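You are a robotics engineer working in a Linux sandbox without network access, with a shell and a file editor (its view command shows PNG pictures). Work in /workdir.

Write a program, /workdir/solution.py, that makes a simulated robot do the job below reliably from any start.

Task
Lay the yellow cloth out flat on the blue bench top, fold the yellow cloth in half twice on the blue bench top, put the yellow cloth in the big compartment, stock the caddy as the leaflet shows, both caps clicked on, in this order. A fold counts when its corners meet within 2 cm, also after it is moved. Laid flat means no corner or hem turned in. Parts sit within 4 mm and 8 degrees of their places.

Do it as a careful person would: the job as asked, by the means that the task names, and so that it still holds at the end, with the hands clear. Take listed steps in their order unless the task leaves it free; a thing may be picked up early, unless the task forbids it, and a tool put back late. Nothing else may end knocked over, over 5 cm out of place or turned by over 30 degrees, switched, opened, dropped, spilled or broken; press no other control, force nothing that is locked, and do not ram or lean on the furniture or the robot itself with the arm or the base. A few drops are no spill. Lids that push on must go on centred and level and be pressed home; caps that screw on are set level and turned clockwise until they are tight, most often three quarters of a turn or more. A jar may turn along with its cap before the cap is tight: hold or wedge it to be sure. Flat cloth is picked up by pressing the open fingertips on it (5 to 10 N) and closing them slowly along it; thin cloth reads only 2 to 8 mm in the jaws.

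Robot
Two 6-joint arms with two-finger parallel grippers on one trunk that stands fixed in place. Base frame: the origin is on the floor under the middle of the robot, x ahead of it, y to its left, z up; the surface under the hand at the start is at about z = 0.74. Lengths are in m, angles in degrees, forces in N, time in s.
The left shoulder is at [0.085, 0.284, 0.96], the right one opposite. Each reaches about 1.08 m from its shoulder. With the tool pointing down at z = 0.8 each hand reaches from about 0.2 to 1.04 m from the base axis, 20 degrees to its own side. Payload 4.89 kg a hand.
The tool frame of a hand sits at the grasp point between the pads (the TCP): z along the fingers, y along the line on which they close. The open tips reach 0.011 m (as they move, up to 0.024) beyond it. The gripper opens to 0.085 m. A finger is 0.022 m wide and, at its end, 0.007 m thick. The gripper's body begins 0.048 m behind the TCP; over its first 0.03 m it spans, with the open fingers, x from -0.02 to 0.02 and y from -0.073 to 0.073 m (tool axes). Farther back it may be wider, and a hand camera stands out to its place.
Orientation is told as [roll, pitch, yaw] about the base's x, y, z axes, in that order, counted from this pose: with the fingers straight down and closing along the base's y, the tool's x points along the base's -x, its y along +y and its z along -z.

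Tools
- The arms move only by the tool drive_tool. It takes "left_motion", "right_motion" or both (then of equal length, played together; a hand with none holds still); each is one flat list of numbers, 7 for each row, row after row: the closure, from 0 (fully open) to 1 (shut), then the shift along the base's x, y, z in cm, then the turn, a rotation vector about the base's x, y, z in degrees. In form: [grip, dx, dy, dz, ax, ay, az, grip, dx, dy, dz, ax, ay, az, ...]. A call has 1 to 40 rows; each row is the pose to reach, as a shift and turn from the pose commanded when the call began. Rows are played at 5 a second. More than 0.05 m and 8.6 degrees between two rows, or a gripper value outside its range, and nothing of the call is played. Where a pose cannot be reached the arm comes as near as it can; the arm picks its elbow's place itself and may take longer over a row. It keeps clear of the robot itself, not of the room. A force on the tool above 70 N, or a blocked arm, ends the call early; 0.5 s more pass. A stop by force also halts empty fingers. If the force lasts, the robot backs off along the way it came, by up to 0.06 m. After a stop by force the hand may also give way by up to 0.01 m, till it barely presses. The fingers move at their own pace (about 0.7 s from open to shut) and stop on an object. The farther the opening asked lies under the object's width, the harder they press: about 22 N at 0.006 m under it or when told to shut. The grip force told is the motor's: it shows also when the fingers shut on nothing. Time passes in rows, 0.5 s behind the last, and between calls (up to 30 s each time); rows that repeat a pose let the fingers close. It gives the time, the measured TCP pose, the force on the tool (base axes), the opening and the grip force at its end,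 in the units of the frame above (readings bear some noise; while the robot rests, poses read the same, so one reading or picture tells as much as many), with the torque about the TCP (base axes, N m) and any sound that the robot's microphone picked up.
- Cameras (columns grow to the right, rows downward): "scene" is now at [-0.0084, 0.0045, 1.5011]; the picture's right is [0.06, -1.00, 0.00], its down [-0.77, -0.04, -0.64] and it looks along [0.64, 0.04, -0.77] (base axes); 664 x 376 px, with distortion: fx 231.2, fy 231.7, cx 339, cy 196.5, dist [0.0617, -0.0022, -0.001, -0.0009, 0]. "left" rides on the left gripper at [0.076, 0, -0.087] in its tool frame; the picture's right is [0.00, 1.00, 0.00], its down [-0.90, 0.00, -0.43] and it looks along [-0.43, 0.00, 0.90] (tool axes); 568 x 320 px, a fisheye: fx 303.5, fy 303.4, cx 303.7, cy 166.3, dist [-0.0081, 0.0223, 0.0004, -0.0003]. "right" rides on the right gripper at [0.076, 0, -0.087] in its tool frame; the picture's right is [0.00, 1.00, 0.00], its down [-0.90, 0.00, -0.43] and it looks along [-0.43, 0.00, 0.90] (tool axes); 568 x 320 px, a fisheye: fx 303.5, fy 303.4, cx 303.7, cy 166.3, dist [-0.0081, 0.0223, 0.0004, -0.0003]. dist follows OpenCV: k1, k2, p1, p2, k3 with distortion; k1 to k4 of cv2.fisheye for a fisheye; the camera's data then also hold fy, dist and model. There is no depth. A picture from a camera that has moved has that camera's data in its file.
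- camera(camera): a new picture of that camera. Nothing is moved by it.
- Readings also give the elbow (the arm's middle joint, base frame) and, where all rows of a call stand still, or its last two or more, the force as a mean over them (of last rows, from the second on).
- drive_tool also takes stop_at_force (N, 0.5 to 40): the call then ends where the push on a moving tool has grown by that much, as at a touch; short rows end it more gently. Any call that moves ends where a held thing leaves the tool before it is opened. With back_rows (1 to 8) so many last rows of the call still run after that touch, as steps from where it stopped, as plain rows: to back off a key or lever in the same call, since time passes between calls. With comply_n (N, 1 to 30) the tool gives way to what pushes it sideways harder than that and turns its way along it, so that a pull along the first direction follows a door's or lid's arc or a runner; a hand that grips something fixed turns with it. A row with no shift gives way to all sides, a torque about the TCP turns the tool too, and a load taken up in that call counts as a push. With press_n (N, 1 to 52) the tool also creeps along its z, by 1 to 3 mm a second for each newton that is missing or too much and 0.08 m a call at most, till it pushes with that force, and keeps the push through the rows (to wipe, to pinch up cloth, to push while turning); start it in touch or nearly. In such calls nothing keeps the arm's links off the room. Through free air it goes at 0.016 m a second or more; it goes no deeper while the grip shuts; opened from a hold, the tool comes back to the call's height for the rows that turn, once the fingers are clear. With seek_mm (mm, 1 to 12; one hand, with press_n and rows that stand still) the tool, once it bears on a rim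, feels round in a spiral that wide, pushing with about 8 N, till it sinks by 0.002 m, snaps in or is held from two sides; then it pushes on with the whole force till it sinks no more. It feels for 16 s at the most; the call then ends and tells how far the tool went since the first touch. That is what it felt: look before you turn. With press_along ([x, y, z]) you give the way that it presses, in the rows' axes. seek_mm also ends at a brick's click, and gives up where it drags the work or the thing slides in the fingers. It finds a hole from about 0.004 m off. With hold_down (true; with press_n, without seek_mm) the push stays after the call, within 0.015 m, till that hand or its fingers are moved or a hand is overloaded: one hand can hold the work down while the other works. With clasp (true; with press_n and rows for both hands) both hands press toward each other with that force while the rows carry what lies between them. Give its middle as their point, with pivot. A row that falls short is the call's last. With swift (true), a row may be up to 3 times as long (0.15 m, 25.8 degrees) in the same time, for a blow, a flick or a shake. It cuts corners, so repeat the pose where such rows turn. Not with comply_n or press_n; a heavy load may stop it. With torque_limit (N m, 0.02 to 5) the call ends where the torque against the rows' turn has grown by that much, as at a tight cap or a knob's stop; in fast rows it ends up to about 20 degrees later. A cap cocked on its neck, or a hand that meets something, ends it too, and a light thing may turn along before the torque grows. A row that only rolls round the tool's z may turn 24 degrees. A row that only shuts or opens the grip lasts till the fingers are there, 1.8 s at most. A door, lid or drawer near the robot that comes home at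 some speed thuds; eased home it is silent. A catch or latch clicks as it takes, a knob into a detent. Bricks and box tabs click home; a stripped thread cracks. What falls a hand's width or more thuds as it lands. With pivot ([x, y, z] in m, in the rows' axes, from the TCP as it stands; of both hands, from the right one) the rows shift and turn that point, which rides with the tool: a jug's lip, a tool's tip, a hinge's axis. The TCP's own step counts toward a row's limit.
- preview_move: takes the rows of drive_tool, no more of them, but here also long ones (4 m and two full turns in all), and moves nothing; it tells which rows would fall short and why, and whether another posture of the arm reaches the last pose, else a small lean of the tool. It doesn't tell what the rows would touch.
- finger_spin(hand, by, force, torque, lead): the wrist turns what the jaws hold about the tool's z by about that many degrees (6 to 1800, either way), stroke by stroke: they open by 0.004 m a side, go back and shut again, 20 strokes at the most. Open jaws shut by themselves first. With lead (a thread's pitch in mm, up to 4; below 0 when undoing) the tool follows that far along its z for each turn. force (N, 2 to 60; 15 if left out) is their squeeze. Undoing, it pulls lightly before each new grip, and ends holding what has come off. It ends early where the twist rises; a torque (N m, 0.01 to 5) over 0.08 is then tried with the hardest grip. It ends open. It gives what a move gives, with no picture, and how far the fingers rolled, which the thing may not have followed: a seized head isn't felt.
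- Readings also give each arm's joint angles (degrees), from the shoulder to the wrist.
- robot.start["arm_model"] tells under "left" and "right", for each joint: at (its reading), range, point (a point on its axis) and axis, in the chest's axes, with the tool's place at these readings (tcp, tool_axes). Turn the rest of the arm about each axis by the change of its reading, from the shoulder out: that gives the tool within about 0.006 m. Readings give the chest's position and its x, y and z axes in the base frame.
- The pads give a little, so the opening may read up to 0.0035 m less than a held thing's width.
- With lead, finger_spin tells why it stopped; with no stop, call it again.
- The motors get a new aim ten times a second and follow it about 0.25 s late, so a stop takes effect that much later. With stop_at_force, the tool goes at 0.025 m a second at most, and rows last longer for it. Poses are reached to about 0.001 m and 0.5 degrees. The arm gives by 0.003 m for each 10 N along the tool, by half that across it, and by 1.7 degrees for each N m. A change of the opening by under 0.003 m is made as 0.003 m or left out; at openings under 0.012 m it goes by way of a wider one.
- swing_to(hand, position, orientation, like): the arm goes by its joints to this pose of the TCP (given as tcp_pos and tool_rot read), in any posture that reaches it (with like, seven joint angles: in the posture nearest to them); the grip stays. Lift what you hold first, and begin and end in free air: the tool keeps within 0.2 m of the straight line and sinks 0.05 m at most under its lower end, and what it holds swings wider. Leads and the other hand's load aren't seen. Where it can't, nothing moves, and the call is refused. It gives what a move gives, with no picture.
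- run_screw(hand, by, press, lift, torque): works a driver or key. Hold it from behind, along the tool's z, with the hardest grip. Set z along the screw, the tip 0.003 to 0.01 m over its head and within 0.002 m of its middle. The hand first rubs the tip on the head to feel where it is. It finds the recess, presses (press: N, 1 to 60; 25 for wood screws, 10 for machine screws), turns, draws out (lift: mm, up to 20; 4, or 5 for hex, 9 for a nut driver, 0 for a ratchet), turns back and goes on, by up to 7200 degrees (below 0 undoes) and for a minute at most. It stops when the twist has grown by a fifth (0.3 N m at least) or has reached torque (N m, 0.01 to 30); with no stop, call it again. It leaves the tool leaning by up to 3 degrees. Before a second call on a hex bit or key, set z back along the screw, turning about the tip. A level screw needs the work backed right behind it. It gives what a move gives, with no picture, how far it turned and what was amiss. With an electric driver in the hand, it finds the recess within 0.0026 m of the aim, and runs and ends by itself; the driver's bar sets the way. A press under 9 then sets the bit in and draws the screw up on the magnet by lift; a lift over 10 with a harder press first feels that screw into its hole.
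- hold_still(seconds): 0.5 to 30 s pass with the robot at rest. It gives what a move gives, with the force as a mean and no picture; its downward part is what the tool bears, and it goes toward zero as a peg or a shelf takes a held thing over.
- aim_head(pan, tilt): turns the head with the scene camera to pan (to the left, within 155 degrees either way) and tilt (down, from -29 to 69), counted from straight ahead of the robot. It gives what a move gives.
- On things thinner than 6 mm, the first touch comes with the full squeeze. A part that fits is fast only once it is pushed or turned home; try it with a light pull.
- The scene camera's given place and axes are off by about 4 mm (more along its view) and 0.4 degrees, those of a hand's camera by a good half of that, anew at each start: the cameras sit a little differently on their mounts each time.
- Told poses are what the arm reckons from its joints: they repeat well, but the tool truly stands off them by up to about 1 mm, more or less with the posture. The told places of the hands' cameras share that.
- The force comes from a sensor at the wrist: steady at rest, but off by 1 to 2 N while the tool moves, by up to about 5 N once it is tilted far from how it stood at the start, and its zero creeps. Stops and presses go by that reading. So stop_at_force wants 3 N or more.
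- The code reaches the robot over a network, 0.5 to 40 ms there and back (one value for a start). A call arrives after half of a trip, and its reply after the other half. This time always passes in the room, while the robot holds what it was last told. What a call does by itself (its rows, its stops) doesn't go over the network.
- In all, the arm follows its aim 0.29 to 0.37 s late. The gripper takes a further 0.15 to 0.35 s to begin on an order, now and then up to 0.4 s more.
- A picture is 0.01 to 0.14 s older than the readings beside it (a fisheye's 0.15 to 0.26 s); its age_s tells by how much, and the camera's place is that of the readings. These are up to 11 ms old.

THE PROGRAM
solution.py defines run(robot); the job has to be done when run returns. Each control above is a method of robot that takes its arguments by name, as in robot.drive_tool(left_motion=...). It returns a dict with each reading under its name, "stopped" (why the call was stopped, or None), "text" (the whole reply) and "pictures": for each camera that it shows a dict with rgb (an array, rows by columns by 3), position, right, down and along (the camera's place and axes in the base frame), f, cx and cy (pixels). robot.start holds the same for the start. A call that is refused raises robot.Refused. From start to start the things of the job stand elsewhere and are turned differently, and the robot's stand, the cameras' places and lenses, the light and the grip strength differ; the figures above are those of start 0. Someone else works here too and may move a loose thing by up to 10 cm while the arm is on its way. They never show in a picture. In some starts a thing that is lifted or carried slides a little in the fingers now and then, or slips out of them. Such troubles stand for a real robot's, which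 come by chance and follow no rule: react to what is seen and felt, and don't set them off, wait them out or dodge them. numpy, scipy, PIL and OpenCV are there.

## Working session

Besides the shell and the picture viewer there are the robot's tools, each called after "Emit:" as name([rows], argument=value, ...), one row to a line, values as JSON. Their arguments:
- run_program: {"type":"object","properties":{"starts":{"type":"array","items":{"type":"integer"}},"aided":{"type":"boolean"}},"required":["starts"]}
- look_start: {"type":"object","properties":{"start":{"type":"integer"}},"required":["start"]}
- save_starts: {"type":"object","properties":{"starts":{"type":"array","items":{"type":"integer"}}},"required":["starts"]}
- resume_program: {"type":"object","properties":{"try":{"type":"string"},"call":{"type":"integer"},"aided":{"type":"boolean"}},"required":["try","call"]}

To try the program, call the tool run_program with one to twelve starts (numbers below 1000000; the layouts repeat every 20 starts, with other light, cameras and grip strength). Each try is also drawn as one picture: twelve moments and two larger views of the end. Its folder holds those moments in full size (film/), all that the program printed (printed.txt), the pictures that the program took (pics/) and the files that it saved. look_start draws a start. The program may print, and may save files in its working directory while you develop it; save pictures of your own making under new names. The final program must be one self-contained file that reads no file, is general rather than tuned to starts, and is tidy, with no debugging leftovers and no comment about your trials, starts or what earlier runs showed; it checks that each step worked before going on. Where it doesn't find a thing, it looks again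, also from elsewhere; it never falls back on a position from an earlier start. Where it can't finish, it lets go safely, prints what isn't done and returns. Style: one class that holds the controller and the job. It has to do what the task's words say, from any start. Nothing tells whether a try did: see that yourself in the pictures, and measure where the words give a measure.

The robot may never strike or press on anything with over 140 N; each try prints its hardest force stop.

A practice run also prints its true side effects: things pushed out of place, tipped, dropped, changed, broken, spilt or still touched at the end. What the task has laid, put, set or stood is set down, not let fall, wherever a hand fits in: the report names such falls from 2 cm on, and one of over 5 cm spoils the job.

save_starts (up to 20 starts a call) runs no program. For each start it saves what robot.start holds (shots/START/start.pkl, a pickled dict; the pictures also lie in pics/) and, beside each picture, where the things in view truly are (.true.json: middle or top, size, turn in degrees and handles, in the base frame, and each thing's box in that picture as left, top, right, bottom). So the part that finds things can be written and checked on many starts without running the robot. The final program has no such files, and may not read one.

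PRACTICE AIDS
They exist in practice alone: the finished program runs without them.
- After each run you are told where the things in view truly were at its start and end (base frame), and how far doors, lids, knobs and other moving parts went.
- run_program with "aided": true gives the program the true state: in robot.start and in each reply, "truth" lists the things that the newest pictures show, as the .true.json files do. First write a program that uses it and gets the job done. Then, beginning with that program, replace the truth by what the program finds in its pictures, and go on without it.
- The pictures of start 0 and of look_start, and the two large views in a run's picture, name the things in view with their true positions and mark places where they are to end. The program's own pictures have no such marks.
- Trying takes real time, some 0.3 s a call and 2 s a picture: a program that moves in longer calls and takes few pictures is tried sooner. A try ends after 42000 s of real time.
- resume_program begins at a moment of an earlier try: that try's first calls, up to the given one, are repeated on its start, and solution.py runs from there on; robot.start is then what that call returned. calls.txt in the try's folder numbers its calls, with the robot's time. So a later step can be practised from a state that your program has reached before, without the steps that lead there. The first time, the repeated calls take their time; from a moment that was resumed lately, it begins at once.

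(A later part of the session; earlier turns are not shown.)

Emit:
run_program(starts=[141,124,132,123,137,135,122,136,139,120,133,134], aided=true)

```text
start 141: the program ran to its end; ended at 721 s after 326 calls; force stops 0; side effects: none; picture: runs/062_start141/film.png
truly, at the start (base frame, m): yellow cloth middle [0.573, -0.243, 0.757], its own corners [[0.462, -0.228, 0.746], [0.578, -0.243, 0.741], [0.663, -0.16, 0.741], [0.511, -0.279, 0.757]], 21% lying open; blue bench top top [0.68, 0.17, 0.74], turned -90.0 degrees; big compartment top [0.558, 0.165, 0.748], turned -93.0 degrees; cleaning caddy middle [0.555, 0.106, 0.756], turned -93.0 degrees; spray bottle middle [0.383, 0.207, 0.794], turned -90.0 degrees; dust puffer middle [0.383, 0.146, 0.8], turned -90.0 degrees; gel pot middle [0.384, -0.042, 0.766], turned -90.0 degrees; key brush middle [0.397, 0.297, 0.781], turned -106.0 degrees; swab tube middle [0.31, 0.146, 0.779], turned -87.0 degrees; spray cap middle [0.31, 0.221, 0.752], turned -40.0 degrees; swab tube cap middle [0.396, 0.033, 0.752], turned 115.0 degrees; caddy leaflet middle [0.837, 0.198, 0.873], turned -73.0 degrees; stock tray middle [0.384, 0.103, 0.746], turned -90.0 degrees
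truly, at the end (base frame, m): yellow cloth middle [0.402, -0.355, 0.755], its own corners [[0.453, -0.314, 0.741], [0.448, -0.287, 0.741], [0.397, -0.342, 0.741], [0.399, -0.342, 0.741]], 18% lying open; blue bench top top [0.68, 0.17, 0.74], turned -90.0 degrees; big compartment top [0.558, 0.165, 0.748], turned -93.0 degrees; cleaning caddy middle [0.555, 0.106, 0.756], turned -93.0 degrees; spray bottle middle [0.383, 0.207, 0.794], turned -90.0 degrees; dust puffer middle [0.383, 0.146, 0.8], turned -90.0 degrees; gel pot middle [0.384, -0.042, 0.766], turned -90.0 degrees; key brush middle [0.397, 0.297, 0.781], turned -106.0 degrees; swab tube middle [0.31, 0.146, 0.779], turned -87.0 degrees; spray cap middle [0.31, 0.221, 0.752], turned -40.0 degrees; swab tube cap middle [0.396, 0.033, 0.752], turned 115.0 degrees; stock tray middle [0.384, 0.103, 0.746], turned -90.0 degrees; caddy leaflet middle [0.837, 0.198, 0.873], turned -73.0 degrees
 long')
                              ^^^^^^^^^^^^^^^^^^^^^^^^^^^^^
SystemError: too long

start 124: the program ran to its end; ended at 539 s after 251 calls; force stops 0; side effects: none; picture: runs/062_start124/film.png
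truly, at the start (base frame, m): yellow cloth middle [0.591, -0.251, 0.76], its own corners [[0.5, -0.308, 0.741], [0.6, -0.264, 0.741], [0.653, -0.13, 0.743], [0.588, -0.314, 0.741]], 21% lying open; blue bench top top [0.73, 0.17, 0.74], turned -90.0 degrees; big compartment top [0.615, 0.149, 0.748], turned -95.0 degrees; cleaning caddy middle [0.609, 0.09, 0.756], turned -95.0 degrees; spray bottle middle [0.406, 0.206, 0.794], turned 85.0 degrees; dust puffer middle [0.418, 0.142, 0.8], turned -90.0 degrees; gel pot middle [0.418, -0.046, 0.766], turned -90.0 degrees; key brush middle [0.361, 0.064, 0.781], turned -87.0 degrees; swab tube middle [0.434, 0.082, 0.783], turned -13.0 degrees; spray cap middle [0.361, 0.135, 0.752], turned -90.0 degrees; swab tube cap middle [0.418, 0.007, 0.752], turned -90.0 degrees; stock tray middle [0.418, 0.1, 0.746], turned -90.0 degrees; caddy leaflet middle [0.869, 0.153, 0.873], turned -88.0 degrees
truly, at the end (base frame, m): yellow cloth middle [0.615, 0.16, 0.752], its own corners [[0.542, 0.093, 0.75], [0.538, 0.097, 0.756], [0.542, 0.094, 0.757], [0.541, 0.099, 0.749]], 26% lying open; blue bench top top [0.73, 0.17, 0.74], turned -90.0 degrees; big compartment top [0.615, 0.149, 0.748], turned -95.0 degrees; cleaning caddy middle [0.609, 0.09, 0.756], turned -95.0 degrees; spray bottle middle [0.663, 0.013, 0.798], turned 136.0 degrees; dust puffer middle [0.658, -0.044, 0.804], turned 60.0 degrees; gel pot middle [0.538, -0.005, 0.77], turned -90.0 degrees; key brush middle [0.602, 0.018, 0.789], turned -47.0 degrees; swab tube middle [0.597, -0.038, 0.787], turned -14.0 degrees; spray cap middle [0.663, 0.013, 0.84], turned -61.0 degrees; swab tube cap middle [0.597, -0.038, 0.826], turned 30.0 degrees; orange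 staff t-shirt middle [0.727, 0.797, 0.788], its own corners (two of the hem, then the upper outer ends) [[0.736, 0.703, 0.748], [0.708, 0.807, 0.746], [0.857, 0.717, 0.756], [0.668, 0.728, 0.745]], the middle of its top edge [0.76, 0.908, 0.748], 12% lying open
The job is done.

start 132: the program ran to its end; ended at 526 s after 251 calls; force stops 0; side effects: none; picture: runs/062_start132/film.png
truly, at the start (base frame, m): yellow cloth middle [0.554, -0.278, 0.761], its own corners [[0.446, -0.313, 0.741], [0.558, -0.297, 0.741], [0.596, -0.197, 0.749], [0.537, -0.342, 0.741]], 23% lying open; blue bench top top [0.73, 0.17, 0.74], turned -90.0 degrees; big compartment top [0.585, 0.171, 0.748], turned -90.0 degrees; cleaning caddy middle [0.585, 0.112, 0.756], turned -90.0 degrees; spray bottle middle [0.411, 0.208, 0.794], turned -94.0 degrees; dust puffer middle [0.407, 0.147, 0.8], turned -94.0 degrees; gel pot middle [0.386, -0.011, 0.766], turned 150.0 degrees; key brush middle [0.404, 0.095, 0.785], turned -94.0 degrees; swab tube middle [0.401, 0.053, 0.783], turned -94.0 degrees; spray cap middle [0.385, 0.252, 0.756], turned -105.0 degrees; swab tube cap middle [0.476, -0.094, 0.748], turned 76.0 degrees; caddy leaflet middle [0.816, 0.087, 0.873], turned -94.0 degrees; stock tray middle [0.404, 0.105, 0.746], turned -94.0 degrees
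truly, at the end (base frame, m): yellow cloth middle [0.583, 0.175, 0.752], its own corners [[0.517, 0.099, 0.752], [0.516, 0.108, 0.759], [0.515, 0.107, 0.761], [0.516, 0.103, 0.751]], 26% lying open; blue bench top top [0.73, 0.17, 0.74], turned -90.0 degrees; big compartment top [0.585, 0.171, 0.748], turned -90.0 degrees; cleaning caddy middle [0.585, 0.112, 0.756], turned -90.0 degrees; spray bottle middle [0.645, 0.039, 0.798], turned -154.0 degrees; dust puffer middle [0.645, -0.016, 0.804], turned -104.0 degrees; gel pot middle [0.523, 0.012, 0.77], turned 150.0 degrees; key brush middle [0.585, 0.039, 0.789], turned -53.0 degrees; swab tube middle [0.586, -0.016, 0.787], turned -164.0 degrees; spray cap middle [0.645, 0.039, 0.84], turned -105.0 degrees; swab tube cap middle [0.586, -0.016, 0.826], turned 45.0 degrees; orange staff t-shirt middle [0.727, 0.797, 0.788], its own corners (two of the hem, then the upper outer ends) [[0.736, 0.703, 0.748], [0.708, 0.807, 0.746], [0.857, 0.717, 0.756], [0.668, 0.728, 0.745]], the middle of its top edge [0.76, 0.908, 0.748], 12% lying open
The job is done.

start 123: the program ran to its end; ended at 749 s after 332 calls; force stops 0; side effects: none; picture: runs/062_start123/film.png
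truly, at the start (base frame, m): yellow cloth middle [0.514, -0.145, 0.759], its own corners [[0.399, -0.161, 0.741], [0.497, -0.142, 0.741], [0.591, -0.063, 0.741], [0.504, -0.207, 0.764]], 20% lying open; blue bench top top [0.68, 0.27, 0.74], turned -90.0 degrees; big compartment top [0.546, 0.278, 0.748], turned -92.0 degrees; cleaning caddy middle [0.544, 0.219, 0.756], turned -92.0 degrees; spray bottle middle [0.341, 0.397, 0.79], turned -166.0 degrees; dust puffer middle [0.35, 0.241, 0.8], turned -92.0 degrees; gel pot middle [0.344, 0.053, 0.766], turned -92.0 degrees; key brush middle [0.348, 0.189, 0.785], turned -92.0 degrees; swab tube middle [0.347, 0.147, 0.783], turned -92.0 degrees; spray cap middle [0.354, 0.349, 0.756], turned -92.0 degrees; swab tube cap middle [0.346, 0.106, 0.752], turned -92.0 degrees; caddy leaflet middle [0.777, 0.234, 0.873], turned -86.0 degrees; stock tray middle [0.349, 0.199, 0.746], turned -92.0 degrees
truly, at the end (base frame, m): yellow cloth middle [0.495, -0.212, 0.745], its own corners [[0.347, -0.297, 0.745], [0.625, -0.339, 0.754], [0.648, -0.091, 0.741], [0.38, -0.065, 0.746]], 75% lying open; blue bench top top [0.68, 0.27, 0.74], turned -90.0 degrees; big compartment top [0.546, 0.278, 0.748], turned -92.0 degrees; cleaning caddy middle [0.544, 0.219, 0.756], turned -92.0 degrees; spray bottle middle [0.338, 0.445, 0.79], turned -165.0 degrees; dust puffer middle [0.315, 0.225, 0.765], turned 147.0 degrees; gel pot middle [0.341, 0.104, 0.766], turned -90.0 degrees; key brush middle [0.355, 0.237, 0.785], turned -91.0 degrees; swab tube middle [0.34, 0.198, 0.783], turned -89.0 degrees; spray cap middle [0.34, 0.4, 0.756], turned -90.0 degrees; swab tube cap middle [0.341, 0.157, 0.752], turned -90.0 degrees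; stock tray middle [0.34, 0.25, 0.746], turned -90.0 degrees; caddy leaflet middle [0.777, 0.234, 0.873], turned -86.0 degrees
 long')
                              ^^^^^^^^^^^^^^^^^^^^^^^^^^^^^
SystemError: too long

start 137: the program ran to its end; ended at 723 s after 327 calls; force stops 1, the hardest at 89 N; side effects: none; picture: runs/062_start137/film.png
truly, at the start (base frame, m): yellow cloth middle [0.445, -0.169, 0.76], its own corners [[0.341, -0.201, 0.741], [0.446, -0.187, 0.741], [0.534, -0.067, 0.741], [0.445, -0.237, 0.741]], 24% lying open; blue bench top top [0.68, 0.27, 0.74], turned -90.0 degrees; big compartment top [0.568, 0.163, 0.748], turned 88.0 degrees; cleaning caddy middle [0.57, 0.222, 0.756], turned 88.0 degrees; spray bottle middle [0.304, 0.215, 0.79], turned -81.0 degrees; dust puffer middle [0.366, 0.289, 0.8], turned -107.0 degrees; gel pot middle [0.368, 0.054, 0.766], turned -90.0 degrees; key brush middle [0.336, 0.392, 0.781], turned -57.0 degrees; swab tube middle [0.368, 0.148, 0.783], turned -90.0 degrees; spray cap middle [0.368, 0.35, 0.756], turned -90.0 degrees; swab tube cap middle [0.427, 0.15, 0.748], turned 130.0 degrees; caddy leaflet middle [0.8, 0.25, 0.873], turned -89.0 degrees; stock tray middle [0.368, 0.2, 0.746], turned -90.0 degrees
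truly, at the end (base frame, m): yellow cloth middle [0.514, -0.214, 0.742], its own corners [[0.37, -0.069, 0.747], [0.386, -0.347, 0.751], [0.66, -0.362, 0.741], [0.659, -0.073, 0.748]], 98% lying open; blue bench top top [0.68, 0.27, 0.74], turned -90.0 degrees; big compartment top [0.568, 0.163, 0.748], turned 88.0 degrees; cleaning caddy middle [0.57, 0.222, 0.756], turned 88.0 degrees; spray bottle middle [0.304, 0.215, 0.79], turned -81.0 degrees; dust puffer middle [0.366, 0.289, 0.8], turned -107.0 degrees; gel pot middle [0.368, 0.054, 0.766], turned -90.0 degrees; key brush middle [0.336, 0.392, 0.781], turned -57.0 degrees; swab tube middle [0.368, 0.148, 0.783], turned -90.0 degrees; spray cap middle [0.368, 0.35, 0.756], turned -90.0 degrees; swab tube cap middle [0.427, 0.15, 0.748], turned 130.0 degrees; stock tray middle [0.368, 0.2, 0.746], turned -90.0 degrees; caddy leaflet middle [0.8, 0.25, 0.873], turned -89.0 degrees
 long')
                              ^^^^^^^^^^^^^^^^^^^^^^^^^^^^^
SystemError: too long

start 135: the program ran to its end; ended at 617 s after 290 calls; force stops 0; side effects: none; picture: runs/062_start135/film.png
truly, at the start (base frame, m): yellow cloth middle [0.636, -0.206, 0.761], its own corners [[0.523, -0.263, 0.741], [0.638, -0.221, 0.741], [0.702, -0.101, 0.741], [0.661, -0.268, 0.742]], 25% lying open; blue bench top top [0.83, 0.22, 0.74], turned -90.0 degrees; big compartment top [0.698, 0.199, 0.748], turned -81.0 degrees; cleaning caddy middle [0.707, 0.141, 0.756], turned -81.0 degrees; spray bottle middle [0.518, 0.253, 0.794], turned -90.0 degrees; dust puffer middle [0.518, 0.192, 0.8], turned -90.0 degrees; gel pot middle [0.518, 0.004, 0.766], turned -90.0 degrees; key brush middle [0.518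, 0.14, 0.785], turned -90.0 degrees; swab tube middle [0.518, 0.098, 0.783], turned -90.0 degrees; spray cap middle [0.46, 0.263, 0.752], turned 27.0 degrees; swab tube cap middle [0.518, 0.057, 0.752], turned -90.0 degrees; stock tray middle [0.518, 0.15, 0.746], turned -90.0 degrees; caddy leaflet middle [0.988, 0.175, 0.873], turned -96.0 degrees
truly, at the end (base frame, m): yellow cloth middle [0.702, 0.201, 0.752], its own corners [[0.649, 0.116, 0.749], [0.649, 0.117, 0.751], [0.651, 0.113, 0.751], [0.654, 0.126, 0.762]], 26% lying open; blue bench top top [0.83, 0.22, 0.74], turned -90.0 degrees; big compartment top [0.698, 0.199, 0.748], turned -81.0 degrees; cleaning caddy middle [0.707, 0.141, 0.756], turned -81.0 degrees; spray bottle middle [0.777, 0.08, 0.798], turned -140.0 degrees; dust puffer middle [0.786, 0.024, 0.804], turned -90.0 degrees; gel pot middle [0.661, 0.032, 0.77], turned -90.0 degrees; key brush middle [0.719, 0.069, 0.789], turned -120.0 degrees; swab tube middle [0.728, 0.014, 0.787], turned -20.0 degrees; spray cap middle [0.777, 0.08, 0.84], turned 27.0 degrees; swab tube cap middle [0.728, 0.014, 0.826], turned -1.0 degrees
The job is done.

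start 122: the program ran to its end; ended at 658 s after 307 calls; force stops 0; side effects: none; picture: runs/062_start122/film.png
truly, at the start (base frame, m): yellow cloth middle [0.731, -0.175, 0.762], its own corners [[0.637, -0.234, 0.741], [0.739, -0.191, 0.741], [0.779, -0.057, 0.742], [0.727, -0.229, 0.741]], 20% lying open; blue bench top top [0.83, 0.27, 0.74], turned -90.0 degrees; big compartment top [0.703, 0.259, 0.748], turned -90.0 degrees; cleaning caddy middle [0.703, 0.2, 0.756], turned -90.0 degrees; spray bottle middle [0.518, 0.303, 0.794], turned -90.0 degrees; dust puffer middle [0.518, 0.242, 0.8], turned -90.0 degrees; gel pot middle [0.518, 0.054, 0.766], turned -90.0 degrees; key brush middle [0.569, 0.424, 0.752], turned 151.0 degrees; swab tube middle [0.459, 0.2, 0.779], turned -178.0 degrees; spray cap middle [0.494, 0.394, 0.752], turned -82.0 degrees; swab tube cap middle [0.496, 0.16, 0.752], turned -179.0 degrees; stock tray middle [0.518, 0.2, 0.746], turned -90.0 degrees; caddy leaflet middle [0.926, 0.273, 0.873], turned -90.0 degrees
truly, at the end (base frame, m): yellow cloth middle [0.711, 0.264, 0.752], its own corners [[0.643, 0.191, 0.749], [0.643, 0.19, 0.751], [0.645, 0.188, 0.755], [0.644, 0.201, 0.757]], 26% lying open; blue bench top top [0.83, 0.27, 0.74], turned -90.0 degrees; big compartment top [0.703, 0.259, 0.748], turned -90.0 degrees; cleaning caddy middle [0.703, 0.2, 0.756], turned -90.0 degrees; spray bottle middle [0.764, 0.128, 0.798], turned -150.0 degrees; dust puffer middle [0.763, 0.073, 0.804], turned 50.0 degrees; gel pot middle [0.64, 0.1, 0.77], turned -90.0 degrees; key brush middle [0.703, 0.129, 0.789], turned 84.0 degrees; swab tube middle [0.702, 0.072, 0.787], turned -178.0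 degrees; spray cap middle [0.764, 0.128, 0.84], turned 13.0 degrees; swab tube cap middle [0.702, 0.072, 0.826], turned 151.0 degrees
The job is done.

start 136: the program ran to its end; ended at 823 s after 378 calls; force stops 0; side effects: none; picture: runs/062_start136/film.png
truly, at the start (base frame, m): yellow cloth middle [0.542, -0.01, 0.76], its own corners [[0.436, -0.017, 0.741], [0.529, -0.019, 0.741], [0.634, 0.082, 0.746], [0.5, -0.072, 0.741]], 21% lying open; blue bench top top [0.73, 0.37, 0.74], turned -90.0 degrees; big compartment top [0.609, 0.372, 0.748], turned -88.0 degrees; cleaning caddy middle [0.611, 0.313, 0.756], turned -88.0 degrees; spray bottle middle [0.431, 0.265, 0.794], turned -169.0 degrees; dust puffer middle [0.434, 0.352, 0.8], turned -93.0 degrees; gel pot middle [0.424, 0.164, 0.766], turned -93.0 degrees; key brush middle [0.379, 0.416, 0.781], turned 23.0 degrees; swab tube middle [0.366, 0.174, 0.779], turned -64.0 degrees; spray cap middle [0.361, 0.324, 0.752], turned -53.0 degrees; swab tube cap middle [0.365, 0.127, 0.748], turned 73.0 degrees; stock tray middle [0.432, 0.31, 0.746], turned -93.0 degrees; caddy leaflet middle [0.86, 0.305, 0.873], turned -94.0 degrees
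truly, at the end (base frame, m): yellow cloth middle [0.615, 0.372, 0.752], its own corners [[0.55, 0.299, 0.756], [0.549, 0.297, 0.758], [0.549, 0.297, 0.76], [0.545, 0.316, 0.764]], 26% lying open; blue bench top top [0.73, 0.37, 0.74], turned -90.0 degrees; big compartment top [0.609, 0.372, 0.748], turned -88.0 degrees; cleaning caddy middle [0.611, 0.313, 0.756], turned -88.0 degrees; spray bottle middle [0.674, 0.242, 0.798], turned 142.0 degrees; dust puffer middle [0.676, 0.186, 0.804], turned 157.0 degrees; gel pot middle [0.552, 0.211, 0.77], turned -93.0 degrees; key brush middle [0.613, 0.241, 0.789], turned -17.0 degrees; swab tube middle [0.615, 0.184, 0.787], turned -64.0 degrees; spray cap middle [0.674, 0.242, 0.84], turned -63.0 degrees; swab tube cap middle [0.615, 0.184, 0.826], turned 53.0 degrees; stock tray middle [0.432, 0.31, 0.746], turned -93.0 degrees
The job is done.

start 139: the program ran to its end; ended at 790 s after 326 calls; force stops 0; side effects: none; picture: runs/062_start139/film.png
truly, at the start (base frame, m): yellow cloth middle [0.546, -0.144, 0.758], its own corners [[0.431, -0.165, 0.741], [0.531, -0.14, 0.741], [0.624, -0.04, 0.742], [0.539, -0.221, 0.742]], 26% lying open; blue bench top top [0.73, 0.32, 0.74], turned -90.0 degrees; big compartment top [0.613, 0.303, 0.748], turned -93.0 degrees; cleaning caddy middle [0.61, 0.244, 0.756], turned -93.0 degrees; spray bottle middle [0.412, 0.392, 0.794], turned -44.0 degrees; dust puffer middle [0.418, 0.292, 0.8], turned -90.0 degrees; gel pot middle [0.418, 0.104, 0.766], turned -90.0 degrees; key brush middle [0.358, 0.341, 0.781], turned 54.0 degrees; swab tube middle [0.36, 0.126, 0.779], turned -172.0 degrees; spray cap middle [0.362, 0.437, 0.752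], turned 104.0 degrees; swab tube cap middle [0.358, 0.289, 0.748], turned 99.0 degrees; caddy leaflet middle [0.885, 0.255, 0.873], turned -80.0 degrees; stock tray middle [0.418, 0.25, 0.746], turned -90.0 degrees
truly, at the end (base frame, m): yellow cloth middle [0.496, -0.165, 0.742], its own corners [[0.348, -0.018, 0.751], [0.35, -0.306, 0.741], [0.641, -0.312, 0.75], [0.639, -0.021, 0.749]], 98% lying open; blue bench top top [0.73, 0.32, 0.74], turned -90.0 degrees; big compartment top [0.613, 0.303, 0.748], turned -93.0 degrees; cleaning caddy middle [0.61, 0.244, 0.756], turned -93.0 degrees; spray bottle middle [0.412, 0.392, 0.794], turned -44.0 degrees; dust puffer middle [0.418, 0.292, 0.8], turned -90.0 degrees; gel pot middle [0.418, 0.104, 0.766], turned -90.0 degrees; key brush middle [0.358, 0.341, 0.781], turned 54.0 degrees; swab tube middle [0.36, 0.126, 0.779], turned -171.0 degrees; spray cap middle [0.362, 0.437, 0.752], turned 104.0 degrees; swab tube cap middle [0.358, 0.289, 0.748], turned 99.0 degrees; stock tray middle [0.418, 0.25, 0.746], turned -90.0 degrees
 long')
                              ^^^^^^^^^^^^^^^^^^^^^^^^^^^^^
SystemError: too long

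start 120: the program ran to its end; ended at 660 s after 372 calls; force stops 0; side effects: none; picture: runs/062_start120/film.png
truly, at the start (base frame, m): yellow cloth middle [0.639, -0.17, 0.762], its own corners [[0.54, -0.207, 0.741], [0.647, -0.199, 0.741], [0.723, -0.066, 0.741], [0.604, -0.197, 0.79]], 19% lying open; blue bench top top [0.78, 0.32, 0.74], turned -90.0 degrees; big compartment top [0.646, 0.291, 0.748], turned -91.0 degrees; cleaning caddy middle [0.645, 0.232, 0.756], turned -91.0 degrees; spray bottle middle [0.468, 0.353, 0.794], turned -90.0 degrees; dust puffer middle [0.468, 0.292, 0.8], turned -90.0 degrees; gel pot middle [0.468, 0.104, 0.766], turned -90.0 degrees; key brush middle [0.41, 0.153, 0.781], turned -115.0 degrees; swab tube middle [0.481, 0.238, 0.783], turned 47.0 degrees; spray cap middle [0.447, 0.406, 0.756], turned -69.0 degrees; swab tube cap middle [0.468, 0.157, 0.752], turned -90.0 degrees; caddy leaflet middle [0.9, 0.328, 0.873], turned -95.0 degrees; stock tray middle [0.468, 0.25, 0.746], turned -90.0 degrees
truly, at the end (base frame, m): yellow cloth middle [0.612, -0.159, 0.741], its own corners [[0.757, -0.014, 0.749], [0.465, -0.013, 0.741], [0.466, -0.305, 0.741], [0.759, -0.304, 0.742]], 98% lying open; blue bench top top [0.78, 0.32, 0.74], turned -90.0 degrees; big compartment top [0.646, 0.291, 0.748], turned -91.0 degrees; cleaning caddy middle [0.645, 0.232, 0.756], turned -91.0 degrees; spray bottle middle [0.705, 0.159, 0.798], turned -150.0 degrees; dust puffer middle [0.703, 0.103, 0.804], turned -100.0 degrees; gel pot middle [0.581, 0.133, 0.77], turned -90.0 degrees; key brush middle [0.643, 0.161, 0.789], turned -75.0 degrees; swab tube middle [0.643, 0.103, 0.787], turned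 47.0 degrees; spray cap middle [0.705, 0.159, 0.84], turned -70.0 degrees; swab tube cap middle [0.643, 0.103, 0.826], turned 0.0 degrees
Not done: folding the cloth once; folding it again; putting it in the big compartment

start 133: the program ran to its end; ended at 877 s after 400 calls; force stops 0; side effects: none; picture: runs/062_start133/film.png
truly, at the start (base frame, m): yellow cloth middle [0.664, -0.112, 0.761], its own corners [[0.556, -0.128, 0.741], [0.665, -0.117, 0.741], [0.717, -0.023, 0.758], [0.618, -0.138, 0.777]], 21% lying open; blue bench top top [0.78, 0.32, 0.74], turned -90.0 degrees; big compartment top [0.649, 0.317, 0.748], turned -93.0 degrees; cleaning caddy middle [0.646, 0.258, 0.756], turned -93.0 degrees; spray bottle middle [0.471, 0.367, 0.794], turned -89.0 degrees; dust puffer middle [0.472, 0.306, 0.8], turned -89.0 degrees; gel pot middle [0.474, 0.118, 0.766], turned -89.0 degrees; key brush middle [0.472, 0.254, 0.785], turned -89.0 degrees; swab tube middle [0.473, 0.212, 0.783], turned -89.0 degrees; spray cap middle [0.41, 0.409, 0.752], turned -27.0 degrees; swab tube cap middle [0.524, 0.057, 0.748], turned -37.0 degrees; stock tray middle [0.472, 0.264, 0.746], turned -89.0 degrees; caddy leaflet middle [0.895, 0.347, 0.873], turned -85.0 degrees
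truly, at the end (base frame, m): yellow cloth middle [0.651, 0.331, 0.753], its own corners [[0.583, 0.266, 0.764], [0.579, 0.269, 0.749], [0.579, 0.261, 0.753], [0.579, 0.266, 0.763]], 26% lying open; blue bench top top [0.78, 0.32, 0.74], turned -90.0 degrees; big compartment top [0.649, 0.317, 0.748], turned -93.0 degrees; cleaning caddy middle [0.646, 0.258, 0.756], turned -93.0 degrees; spray bottle middle [0.702, 0.183, 0.798], turned -149.0 degrees; dust puffer middle [0.701, 0.128, 0.804], turned 101.0 degrees; gel pot middle [0.578, 0.161, 0.77], turned -83.0 degrees; key brush middle [0.641, 0.187, 0.789], turned -139.0 degrees; swab tube middle [0.64, 0.13, 0.787], turned -19.0 degrees; spray cap middle [0.702, 0.183, 0.84], turned -15.0 degrees; swab tube cap middle [0.64, 0.13, 0.826], turned 33.0 degrees
The job is done.

start 134: the program ran to its end; ended at 788 s after 366 calls; force stops 0; side effects: none; picture: runs/062_start134/film.png
truly, at the start (base frame, m): yellow cloth middle [0.586, -0.215, 0.761], its own corners [[0.488, -0.257, 0.741], [0.593, -0.23, 0.741], [0.632, -0.128, 0.753], [0.58, -0.267, 0.741]], 18% lying open; blue bench top top [0.78, 0.17, 0.74], turned -90.0 degrees; big compartment top [0.641, 0.144, 0.748], turned -91.0 degrees; cleaning caddy middle [0.64, 0.085, 0.756], turned -91.0 degrees; spray bottle middle [0.468, 0.203, 0.794], turned -90.0 degrees; dust puffer middle [0.478, 0.145, 0.8], turned 6.0 degrees; gel pot middle [0.468, -0.046, 0.766], turned -90.0 degrees; key brush middle [0.472, 0.26, 0.785], turned 0.0 degrees; swab tube middle [0.492, 0.048, 0.783], turned 176.0 degrees; spray cap middle [0.413, 0.286, 0.752], turned 180.0 degrees; swab tube cap middle [0.468, 0.007, 0.752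], turned -90.0 degrees; caddy leaflet middle [0.92, 0.187, 0.873], turned -93.0 degrees; stock tray middle [0.468, 0.1, 0.746], turned -90.0 degrees
truly, at the end (base frame, m): yellow cloth middle [0.647, 0.155, 0.752], its own corners [[0.577, 0.083, 0.753], [0.578, 0.088, 0.756], [0.576, 0.086, 0.749], [0.581, 0.087, 0.751]], 25% lying open; blue bench top top [0.78, 0.17, 0.74], turned -90.0 degrees; big compartment top [0.641, 0.144, 0.748], turned -91.0 degrees; cleaning caddy middle [0.64, 0.085, 0.756], turned -91.0 degrees; spray bottle middle [0.699, 0.011, 0.798], turned 162.0 degrees; dust puffer middle [0.696, -0.044, 0.804], turned 146.0 degrees; gel pot middle [0.576, -0.013, 0.77], turned -90.0 degrees; key brush middle [0.638, 0.012, 0.789], turned -50.0 degrees; swab tube middle [0.638, -0.044, 0.787], turned 176.0 degrees; spray cap middle [0.699, 0.011, 0.84], turned -164.0 degrees; swab tube cap middle [0.638, -0.044, 0.826], turned -40.0 degrees
The job is done.
```

```bash
cd /workdir; python3 dev/sm2.py 062 | cut -c1-200; python3 dev/e19.py 062
```

```text
== 120 
  [4 surveys #106] flat 0.98; pinch False 40.3 40.3
    S#117 [289 294 294 294] w1.5 b4.9 | [292 412 290 292 414 293]; pinch False 40.3 40.3
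    S#128 [290 294 294 295] w2.0 b4.9 | [292 412 290 292 414 293]; pinch False 40.0 40.0
    S#139 [290 295 295 294] w1.9 b5.6 | [292 412 290 292 414 293]; pinch False 40.0 40.0
    S#150 [290 295 294 295] w1.5 b5.0 | [292 412 290 292 414 293]; False
  [1 surveys #154] flat 0.98; pinch False 40.3 40.3
    S#165 [294 294 294 290] w1.5 b4.8 | [292 412 290 292 414 293]; pinch False 40.3 40.3
    S#176 [289 294 294 294] w1.5 b5.0 | [292 412 290 292 414 293]; pinch False 40.3 40.3
    S#187 [295 295 294 290] w1.8 b4.9 | [292 412 290 292 414 293]; pinch False 40.3 40.3
    S#198 [294 294 295 290] w2.3 b4.8 | [292 412 290 292 414 293]; False
  [1 surveys #202] flat 0.98; pinch False 40.0 40.3
    S#213 [295 294 294 290] w1.6 b5.3 | [292 412 290 292 414 293]; pinch False 40.3 40.3
    S#224 [290 294 294 294] w1.6 b4.7 | [292 412 290 292 414 293]; pinch False 40.3 40.0
    S#235 [289 294 294 295] w2.2 b4.8 | [292 412 290 292 414 293]; pinch False 40.3 40.3
    S#246 [290 295 294 294] w2.3 b4.9 | [292 412 290 292 414 293]; False 
== 122 
  [6 surveys #135] flat 0.99; pinch 2.3 2.3; held 2.3 2.3
    S#152 [300 150 299 145] w2.8 b10.7 | [4 298 294 295 292 3]; True; over [25 26]; scoop 2.3; pinch 2.3 2.3; held 2.3 2.3
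    S#172 [150 149 147 149] w1.3 b2.3 | [3 8 13 7 10 8]; True; held 3.9 85.0
    S#192 [161 153 155 149] w2.0 b4.2 | [2 7 13 5 13 13]; True 
== 123 
  [6 surveys #133] flat 0.97; pinch 2.9 2.5; held 2.9 2.5
    S#150 [301 148 300 149] w4.3 b10.6 | [286 297 11 16 286 297]; True; over [25 27]; scoop 2.5; pinch 3.2 2.5; held 3.6 2.5
    S#170 [155 149 146 150] w2.3 b9.7 | [9 11 7 4 6 9]; True
    S#190 [155 150 145 151] w2.8 b11.0 | [9 12 11 5 7 11]
    S#209 [154 149 146 151] w3.0 b11.0 | [9 11 11 5 8 11]
    S#225 [156 150 141 151] w4.9 b11.2 | [9 11 11 5 8 11]
    S#243 [161 150 93 161] w6.1 b11.9 | [9 11 11 4 9 12]; False (+6 surveys)
== 124 
  [3 surveys #77] flat 0.99; pinch 2.4 2.4; held 2.4 2.4
    S#94 [305 152 298 146] w6.6 b10.6 | [298 305 8 9 290 297]; True; over [16 21]; scoop 2.4; pinch 2.0 2.4; held 2.0 2.4
    S#114 [152 150 151 152] w1.3 b4.9 | [11 12 8 12 8 14]; True; held 4.4 84.8
    S#135 [157 158 153 158] w1.0 b4.5 | [8 7 6 5 8 9]; True 
== 132 
  [3 surveys #77] flat 0.99; pinch 2.8 2.8; held 2.8 2.8
    S#95 [300 150 295 149] w5.3 b15.2 | [291 299 3 9 289 297]; True; over [22 23]; scoop 2.8; pinch 2.4 2.8; held 2.4 2.8
    S#115 [152 149 148 150] w0.9 b3.3 | [14 13 5 5 11 11]; True; held 10.4 85.2
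    S#136 [158 155 158 151] w1.4 b4.3 | [11 12 4 2 9 11]; True 
== 133 
  [11 surveys #228] flat 0.99; pinch 2.7 2.4; held 2.7 2.4
    S#245 [304 147 295 148] w9.6 b15.7 | [292 301 8 10 285 295]; True; over [18 21]; scoop 2.4; pinch 2.4 2.4; held 2.4 2.4
    S#265 [156 145 149 153] w2.0 b3.7 | [14 15 4 11 11 13]; True; held 4.0 85.3
    S#285 [154 156 150 161] w1.4 b3.1 | [16 13 4 9 14 11]; True 
== 134 
  [9 surveys #192] flat 1.00; pinch 2.5 2.8; held 2.5 2.8
    S#209 [299 148 298 148] w3.2 b5.7 | [7 295 292 295 292 6]; True; over [26 29]; scoop 2.8; pinch 2.5 2.5; held 2.5 2.8
    S#229 [151 148 147 150] w0.9 b3.2 | [11 4 5 13 11 5]; True; held 3.9 85.1
    S#249 [159 154 156 149] w1.2 b3.6 | [6 5 5 8 5 5]; True 
== 135 
  [5 surveys #114] flat 0.98; pinch 2.4 2.8; held 2.4 2.8
    S#131 [299 152 296 145] w6.5 b7.8 | [5 297 294 293 290 16]; True; over [16 26]; scoop 2.8; pinch 2.4 2.4; held 2.4 2.4
    S#151 [152 148 147 153] w1.3 b3.0 | [4 4 14 7 12 14]; True; held 3.2 85.3
    S#171 [161 154 156 150] w1.3 b4.0 | [2 4 17 4 15 17]; True 
== 136 
  [9 surveys #206] flat 1.00; pinch 3.0 2.2; held 3.0 2.2
    S#223 [301 146 296 149] w2.8 b9.7 | [6 296 291 293 288 5]; True; over [28 30]; scoop 2.2; pinch 2.2 2.2; held 2.2 2.2
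    S#243 [149 147 149 150] w1.4 b2.1 | [4 5 18 1 17 17]; True; held 3.0 85.1
    S#263 [160 152 157 150] w3.1 b4.0 | [3 5 19 2 20 20]; True 
== 137 
  [3 surveys #78] flat 1.00; pinch 2.4 2.4; held 2.4 2.4
    S#95 [303 151 297 144] w4.9 b11.7 | [299 305 10 7 289 295]; True; over [24 26]; scoop 2.4; pinch 2.0 2.4; held 2.0 2.4
    S#115 [153 151 147 153] w2.0 b3.4 | [7 10 9 7 7 12]; True; held 6.0 84.8
    S#136 [167 150 149 162] w3.4 b6.2 | [8 12 9 5 12 15]; False (+10 surveys)
== 139 
  [4 surveys #98] flat 1.00; pinch 2.3 2.7; held 2.3 2.7
    S#115 [297 148 294 148] w3.2 b9.9 | [4 297 296 295 294 2]; True; over [26 27]; scoop 2.7; pinch 2.3 2.3; held 2.3 2.3
    S#135 [151 146 151 151] w1.2 b3.2 | [4 9 9 8 6 4]; True
    S#149 [152 148 150 150] w1.6 b3.0 | [3 9 9 7 6 4]
    S#163 [152 148 150 151] w1.3 b3.2 | [3 9 9 7 6 4]
    S#177 [152 148 150 151] w1.5 b3.0 | [3 9 9 7 6 4]
    S#191 [152 148 150 151] w1.4 b3.1 | [3 9 9 7 6 4]; False (+8 surveys)
== 141 
  [7 surveys #151] flat 1.00; pinch 2.8 2.4; held 2.8 2.4
    S#170 [301 148 295 147] w3.8 b8.3 | [9 296 291 294 289 6]; True; over [23 26]; scoop 2.8; pinch 2.8 2.4; held 2.8 2.4
    S#190 [152 148 147 152] w1.5 b4.7 | [12 9 8 14 13 2]; True
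    S#210 [151 147 147 153] w1.0 b4.9 | [12 9 8 14 13 2]
    S#230 [151 147 147 155] w1.0 b4.8 | [12 8 8 14 13 1]
    S#249 [154 147 119 157] w3.6 b9.6 | [11 8 8 14 13 2]; False (+5 surveys)
122 172 B (  0,  0, 5) (  0,  0, 5) (  2, -2, 5) (  0, -1, 4) (  0, -1, 2) T (294, -0,-10) (286,  1,22) (252, -0,35) ( 16,-11,35) (  3, -5, 9) tipR ( 32,-18,16) 13
123 170 B (  0,  0,11) (  5,  3,11) (  6, -1,11) (  1, -1,10) (-26,  3, 6) T (291, -0,-4) (288, -1,24) (249, -2,42) ( 10, -6,40) (-28, -3,11) tipR ( 27,-11,16) 11
124 114 B (  0,  0, 2) (  4,  2, 2) (  5, -1, 2) (  5,  0, 2) (  5, -1, 1) T (297,  0,-10) (291,  2,22) (254, -2,39) ( 18, -8,37) (  6, -3,10) tipR ( 35, -7,16) 14
132 115 B (  0,  0, 5) (  3,  2, 4) (  5,  0, 5) (  4,  2, 6) (  4,  4, 3) T (294, -0,-13) (289,  2,21) (255, -1,36) ( 22, -7,34) ( 12,  3,12) tipR ( 37,-12,16) 14
133 265 B (  0,  0, 8) (  5,  3, 7) (  5,  1, 8) (  3,  2, 4) (  2,  1, 4) T (292, -0,-16) (289,  5,23) (252,  4,39) ( 17, -5,38) (  6, -0,15) tipR ( 33, -9,16) 15
134 229 B (  0,  0, 2) (  0,  0, 2) (  1, -4, 2) ( -1, -4, 2) ( -1, -3, 2) T (293,  0,-5) (285,  0,22) (249, -1,37) ( 13, -9,36) (  1, -1, 8) tipR ( 29,-16,16) 13
135 151 B (  0,  0, 2) (  4,  2, 2) (  4,  2, 2) (  2,  4, 2) (  1,  4, 2) T (293, -0,-11) (290, -1,22) (251, -2,40) ( 16, -9,39) (  2,  0, 8) tipR ( 33, -8,16) 14
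136 243 B (  0,  0,12) (  0,  0,12) (  1, -2,12) ( -2, -1, 9) (-21, -6,10) T (292, -0,-4) (284,  0,22) (250, -0,35) ( 13, -5,34) (-15, -6,16) tipR ( 28,-14,16) 18
137 115 B (  0,  0, 2) (  3,  2, 2) (  4,  1, 2) (  1, -1, 2) (  1, -0, 2) T (297,  0,-14) (291,  2,24) (253,  1,40) ( 15, -5,38) (  1,  3, 8) tipR ( 33,-10,16) 12
139 135 B (  0,  0, 2) (  2,  2, 2) (  4, -1, 2) (  3, -1, 2) (  3, -1, 2) T (295, -0,-6) (289, -1,26) (247, -2,44) ( 14, -7,42) ( -0, -0,10) tipR ( 34,-11,16) 9
141 190 B (  0,  0, 4) (  3,  2, 4) (  3,  1, 4) ( -1, -1, 2) (-37, -5, 2) T (292, -0,-1) (287,  0,22) (249, -5,39) ( 13, -9,38) (-35, -7,10) tipR ( 29,-13,16) 14
```

```bash
cd /workdir; sed -n '/^#106 /,/^#114 /p' runs/062_start120/log.txt | cut -c1-260; echo ======; sed -n '/^#135 /,/^#147 /p' runs/062_start139/log.txt | cut -c1-300
```

```text
#106 camera right view_cloth<survey_cloth
  > survey_cloth -> 0.99 [295 294 295 290] wavy 1.8 blunt 5.4 | [292 412 290 292 414 293] z[9 1 1 2] open 0.98
RES flat [292 412 290 292 414 293] z[9 1 1 2] open 0.98
#107 t238.2 pinch<fold_once L[0.6118 -0.0284 0.8141][-0 -0 -90] F[0.4 -0.1 -0.1] T[0.00 0.05 0.00] g45.1/0 R[0.6115 -0.2913 0.8135][-0 0 -90] F[-0.1 -0.2 0.5] T[0.04 -0.01 0.00] g45.1/0 
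#108 t239.3 pinch<fold_once L[0.6121 -0.0286 0.7793][-0 -0 -90] F[0.8 -0.2 -0.1] T[0.02 0.12 0.00] g45.1/0 R[0.6119 -0.2914 0.7789][-0 0 -90] F[0.0 -0.5 0.7] T[0.06 0.01 0.00] g45.1/0 
#109 t240.5 pinch<fold_once L[0.6123 -0.0286 0.7678][-0 -0 -90] F[0.2 0.1 0.6] T[-0.03 0.04 0.01] g45.1/0 R[0.6118 -0.2915 0.7675][-0 0 -90] F[0.0 -0.2 0.4] T[0.02 0.00 -0.01] g45.1/0 
#110 camera left pinch<fold_once
   .. has_moved True 0.0s
#111 t241.4 pinch<fold_once L[0.6125 -0.0288 0.7745][-0 -0 -90] F[1.3 0.0 -0.5] T[-0.01 0.17 0.00] g45.1/0 R[0.6119 -0.2913 0.7738][0 0 -90] F[0.2 -0.7 0.1] T[0.09 0.02 -0.02] g45.1/0 
#112 t242.7 open_and_leave<leave L[0.6125 -0.0288 0.7745][-0 -0 -90] F[1.0 0.2 -0.3] T[-0.02 0.13 0.01] g40.3/0 R[0.6119 -0.2913 0.7739][0 0 -90] F[-0.2 -0.4 0.1] T[0.04 -0.03 -0.02] g40.3/0 
#113 t244.3 open_and_leave<leave L[0.6121 -0.0286 0.8341][-0 -0 -90] F[0.3 0.0 -0.7] T[0.00 0.03 -0.01] g40.3/0 R[0.6117 -0.2912 0.8333][0 0 -90] F[0.1 -0.8 -0.7] T[0.11 0.02 -0.03] g40.3/0 
  > pinch -> False 40.3 40.3
  > fold_once -> None
#114 t248.1 view_cloth<survey_cloth L[0.4500 0.2897 1.0501][-0 -0 0] F[1.0 -0.1 0.2] T[0.01 0.14 0.00] g85.1/0 R[0.5356 -0.2915 1.1015][0 25 -90] F[-0.6 -0.3 -1.0] T[0.12 -0.05 -0.04] g85.1/0 
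======
#135 camera right view_cloth<survey_cloth
  > survey_cloth -> 0.26 [151 146 151 151] wavy 1.2 blunt 3.2 | [4 9 9 8 6 4] z[1 4 9 10] open 0.27
RES True [352 -338 1][352 -336 4][352 -342 9][352 -338 10]  max 9
#136 t325.8 slide_out<take_by_fold L[0.4194 0.6002 1.0500][-0 -0 -0] F[0.4 -0.3 0.2] T[0.06 0.05 0.00] g84.6/0 R[0.4331 -0.2623 0.8025][0 -20 101] F[-0.2 0.2 1.0] T[-0.10 0.01 0.01] g39.8/0 
  > can_follow -> True
#138 t327.7 slide_out<take_by_fold R[0.4333 -0.2624 0.7714][0 -20 101] F[0.0 0.4 0.8] T[-0.10 0.03 0.03] g39.8/0 
#139 t330.4 slide_out<take_by_fold R[0.4179 -0.2628 0.7682][-0 -20 101] F[2.1 1.0 6.3] T[-0.11 0.04 0.06] g40.2/1  right_still pressing with: 6
  > slide_out -> RES [-16 0][338 -338 1][337 -336 4][337 -342 9][338 -338 10]
#140 t336.1 take_by_fold<stow L[0.3768 -0.1655 0.8011][-45 -0 10] F[-0.6 0.0 1.2] T[0.13 -0.14 0.02] g44.9/0  right_still pressing with: 6
#141 camera left take_by_fold<stow
   .. drift_seen [1.2 -6.1] 0.0s
#142 t342.0 take_by_fold<stow L[0.3090 -0.1901 0.7873][-46 -1 11] F[-0.1 -0.3 0.8] T[0.11 -0.10 -0.03] g44.9/0 STOP stopped in row 23 (left hand): the arm was blocked (forearm on something outside); the com right_still pressing with: 6 the left forearm leant on something, up to 101 N:  hardest press
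#143 t343.9 take_by_fold<stow L[0.3012 -0.1506 0.8174][-46 -1 10] F[-0.2 -0.5 0.5] T[0.11 -0.13 -0.01] g44.9/0  right_still pressing with: 6 hardest press of base, trunk or arm so far: 99 N stops so far: 1
#144 t345.8 take_by_fold<stow R[0.4169 -0.2622 0.8163][0 -20 101] F[-0.3 0.4 0.4] T[-0.10 0.00 0.00] g39.8/0  hardest press of base, trunk or arm so far: 99 N stops so far: 1
#145 t350.6 park<take_by_fold R[0.4194 -0.6001 1.0494][0 -0 -0] F[-0.2 0.0 -0.2] T[-0.02 -0.01 0.01] g85.0/0  hardest press of base, trunk or arm so far: 99 N stops so far: 1
  > take_by_fold -> RES 44.9 [336 -338 1][336 -337 4][336 -342 9][336 -338 10]
  > stow -> None
#146 t354.7 view_cloth<survey_cloth L[0.4496 0.1982 1.0500][-0 -0 -0] F[-0.4 -0.1 0.5] T[0.03 -0.05 0.01] g84.6/0 R[0.3411 -0.3527 0.9584][0 25 -90] F[0.0 0.0 1.1] T[-0.08 0.07 0.03] g85.0/0  hardest press of base, trunk or arm so far: 99 N stops so far: 1
#147 camera right view_cloth<survey_cloth
```

```bash
cd /workdir && sed -n '/^#190 /,/^#207 /p' runs/062_start141/log.txt | cut -c1-330; echo =====; sed -n '/^#170 /,/^#187 /p' runs/062_start123/log.txt | cut -c1-330; grep STOP runs/062_start137/log.txt | grep -v "pull_taut\|feel_edge" | cut -c1-400
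```

```text
#190 camera right view_cloth<survey_cloth
  > survey_cloth -> 0.26 [152 148 147 152] wavy 1.5 blunt 4.7 | [12 9 8 14 13 2] z[9 12 1 2] open 0.27
RES True [316 -525 9][313 -514 12][314 -522 1][313 -523 2]  max 14
#191 t418.7 slide_out<take_by_fold L[0.4197 0.6003 1.0500][-0 0 0] F[0.6 0.1 0.4] T[-0.02 0.08 0.00] g85.2/0 R[0.3742 -0.4305 0.8036][0 -20 113] F[0.1 0.6 0.3] T[-0.08 -0.02 0.05] g40.0/0 
  > can_follow -> False
  > can_follow -> False
  > can_follow -> False
  > can_follow -> False
  > can_follow -> False
  > can_follow -> False
  > can_follow -> False
#199 t420.8 slide_out<take_by_fold R[0.3743 -0.4305 0.7723][0 -20 113] F[0.2 0.6 0.1] T[-0.10 0.01 0.05] g40.0/0 
#200 t428.2 slide_out<take_by_fold R[0.3747 -0.3318 0.7676][-0 -20 113] F[0.0 -1.7 6.1] T[-0.08 -0.06 0.01] g40.4/1  right_still pressing with: 6
  > slide_out -> RES [0 100][318 -428 9][316 -417 12][317 -425 1][316 -426 2]
#201 t434.5 take_by_fold<stow L[0.3148 -0.2446 0.8016][-45 0 23] F[2.0 1.8 3.0] T[0.05 0.29 -0.21] g45.2/0  right_still pressing with: 6
#202 camera left take_by_fold<stow
   .. drift_seen [1.4 -3.3] 0.0s
#203 t439.8 take_by_fold<stow L[0.2630 -0.2746 0.7610][-45 0 23] F[2.2 1.9 3.4] T[0.07 0.33 -0.24] g45.2/0  left hand out of reach, approached as far as the arm can: row 23 (row 23: the arm would meet the robot's body; short by 0.005 m and 0.0 degrees) right_still pressing with: 6
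#204 t441.6 take_by_fold<stow L[0.2472 -0.2374 0.7904][-45 0 23] F[2.3 1.0 2.7] T[0.11 0.31 -0.22] g45.2/0  right_still pressing with: 6
#205 t443.5 take_by_fold<stow R[0.3738 -0.3307 0.8158][0 -20 113] F[0.0 0.2 -0.6] T[-0.01 0.01 0.03] g40.0/0 
#206 t448.3 park<take_by_fold R[0.4190 -0.5996 1.0499][0 -0 -0] F[-0.8 1.0 0.3] T[-0.16 -0.12 0.01] g84.8/0 
  > take_by_fold -> RES 45.2 [318 -428 9][316 -417 12][316 -425 1][315 -426 2]
  > stow -> None
#207 t452.4 view_cloth<survey_cloth L[0.4497 0.1253 1.0508][-0 0 -0] F[-0.2 0.2 0.1] T[-0.03 -0.05 0.01] g85.2/0 R[0.2966 -0.4255 0.9592][-0 25 -90] F[0.3 0.5 -0.4] T[-0.05 0.01 0.04] g84.8/0 
=====
#170 camera right view_cloth<survey_cloth
  > survey_cloth -> 0.26 [155 149 146 150] wavy 2.3 blunt 9.7 | [9 11 7 4 6 9] z[11 8 4 11] open 0.26
RES True [314 -440 11][307 -435 8][307 -435 4][312 -433 11]  max 11
#171 t389.0 slide_out<take_by_fold L[0.4201 0.5993 1.0491][0 0 0] F[-0.1 -0.6 -0.1] T[0.11 0.00 0.01] g85.3/0 R[0.3831 -0.3555 0.8028][0 -20 104] F[-1.5 -0.8 1.1] T[0.06 -0.21 -0.08] g40.3/0 
  > can_follow -> False
  > can_follow -> False
  > can_follow -> False
  > can_follow -> False
  > can_follow -> False
  > can_follow -> False
  > can_follow -> False
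#179 t390.8 slide_out<take_by_fold R[0.3835 -0.3557 0.7721][0 -20 104] F[-1.1 -0.8 0.9] T[0.08 -0.16 -0.06] g40.3/0 
#180 t398.2 slide_out<take_by_fold R[0.3706 -0.2558 0.7674][-0 -20 104] F[-0.8 -2.3 6.5] T[0.03 -0.27 -0.10] g40.7/0  right_still pressing with: 6
  > slide_out -> RES [-13 100][316 -352 12][308 -349 9][307 -350 5][312 -343 12]
#181 t403.8 take_by_fold<stow L[0.3251 -0.1622 0.8008][-45 -0 14] F[0.0 0.3 -0.8] T[-0.09 -0.05 0.03] g45.4/0  right_still pressing with: 6
#182 camera left take_by_fold<stow
   .. drift_seen [2.4 -9.7] 0.0s
#183 t409.4 take_by_fold<stow L[0.2637 -0.1905 0.7565][-45 -0 14] F[-0.4 0.1 -1.0] T[-0.08 -0.10 0.08] g45.4/0  left hand out of reach, approached as far as the arm can: row 25 (row 25: the arm would meet the robot's body; short by 0.006 m and 0.0 degrees) right_still pressing with: 6
#184 t411.2 take_by_fold<stow L[0.2535 -0.1510 0.7864][-45 -0 14] F[-0.4 -0.1 -1.9] T[-0.15 -0.15 0.08] g45.4/0  right_still pressing with: 6
#185 t413.0 take_by_fold<stow R[0.3696 -0.2553 0.8159][0 -20 104] F[-1.8 -0.5 0.5] T[0.05 -0.22 -0.10] g40.3/0 
#186 t417.8 park<take_by_fold R[0.4192 -0.6002 1.0494][0 -0 -0] F[0.4 0.1 0.1] T[-0.02 0.06 -0.01] g85.3/0 
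  > take_by_fold -> RES 45.4 [316 -353 11][308 -349 9][307 -350 4][312 -343 11]
  > stow -> None
#187 t421.8 view_cloth<survey_cloth L[0.4495 0.2043 1.0501][-0 0 0] F[0.0 -0.4 -0.6] T[0.06 0.02 0.02] g85.3/0 R[0.2937 -0.3471 0.9585][-2 25 -91] F[-1.4 -0.9 0.7] T[0.08 -0.18 -0.11] g85.3/0 
#166 t369.5 view_cloth<survey_cloth L[0.6864 -0.2079 1.1084][5 -22 -58] F[4.9 -5.6 -4.9] T[0.44 -0.18 0.53] g59.6/0 R[0.5747 -0.0817 0.9586][0 26 -90] F[0.4 -1.4 -0.8] T[0.06 0.01 -0.01] g84.8/0 STOP stopped in row 2 (left hand): the arm was blocked (arm near the other arm); the commanded  left hand out of reach, approached as far as the arm can: row 2 (row 2: the arm would meet the other arm; sho
#169 t372.1 draw_back<view_cloth L[0.6828 -0.1946 1.1060][6 -18 -53] F[-0.5 0.0 -0.5] T[-0.05 -0.10 0.01] g85.2/1 STOP stopped in row 3 (left hand): the force on the tool passed its limit at 89 N (the readings the right wrist leant on something, up to 66 N:  hardest press of base, trunk or arm so far: 63 N stops so far: 2, the hardest at 89 N stopped in row 3 (left hand): the force on the tool pas
```

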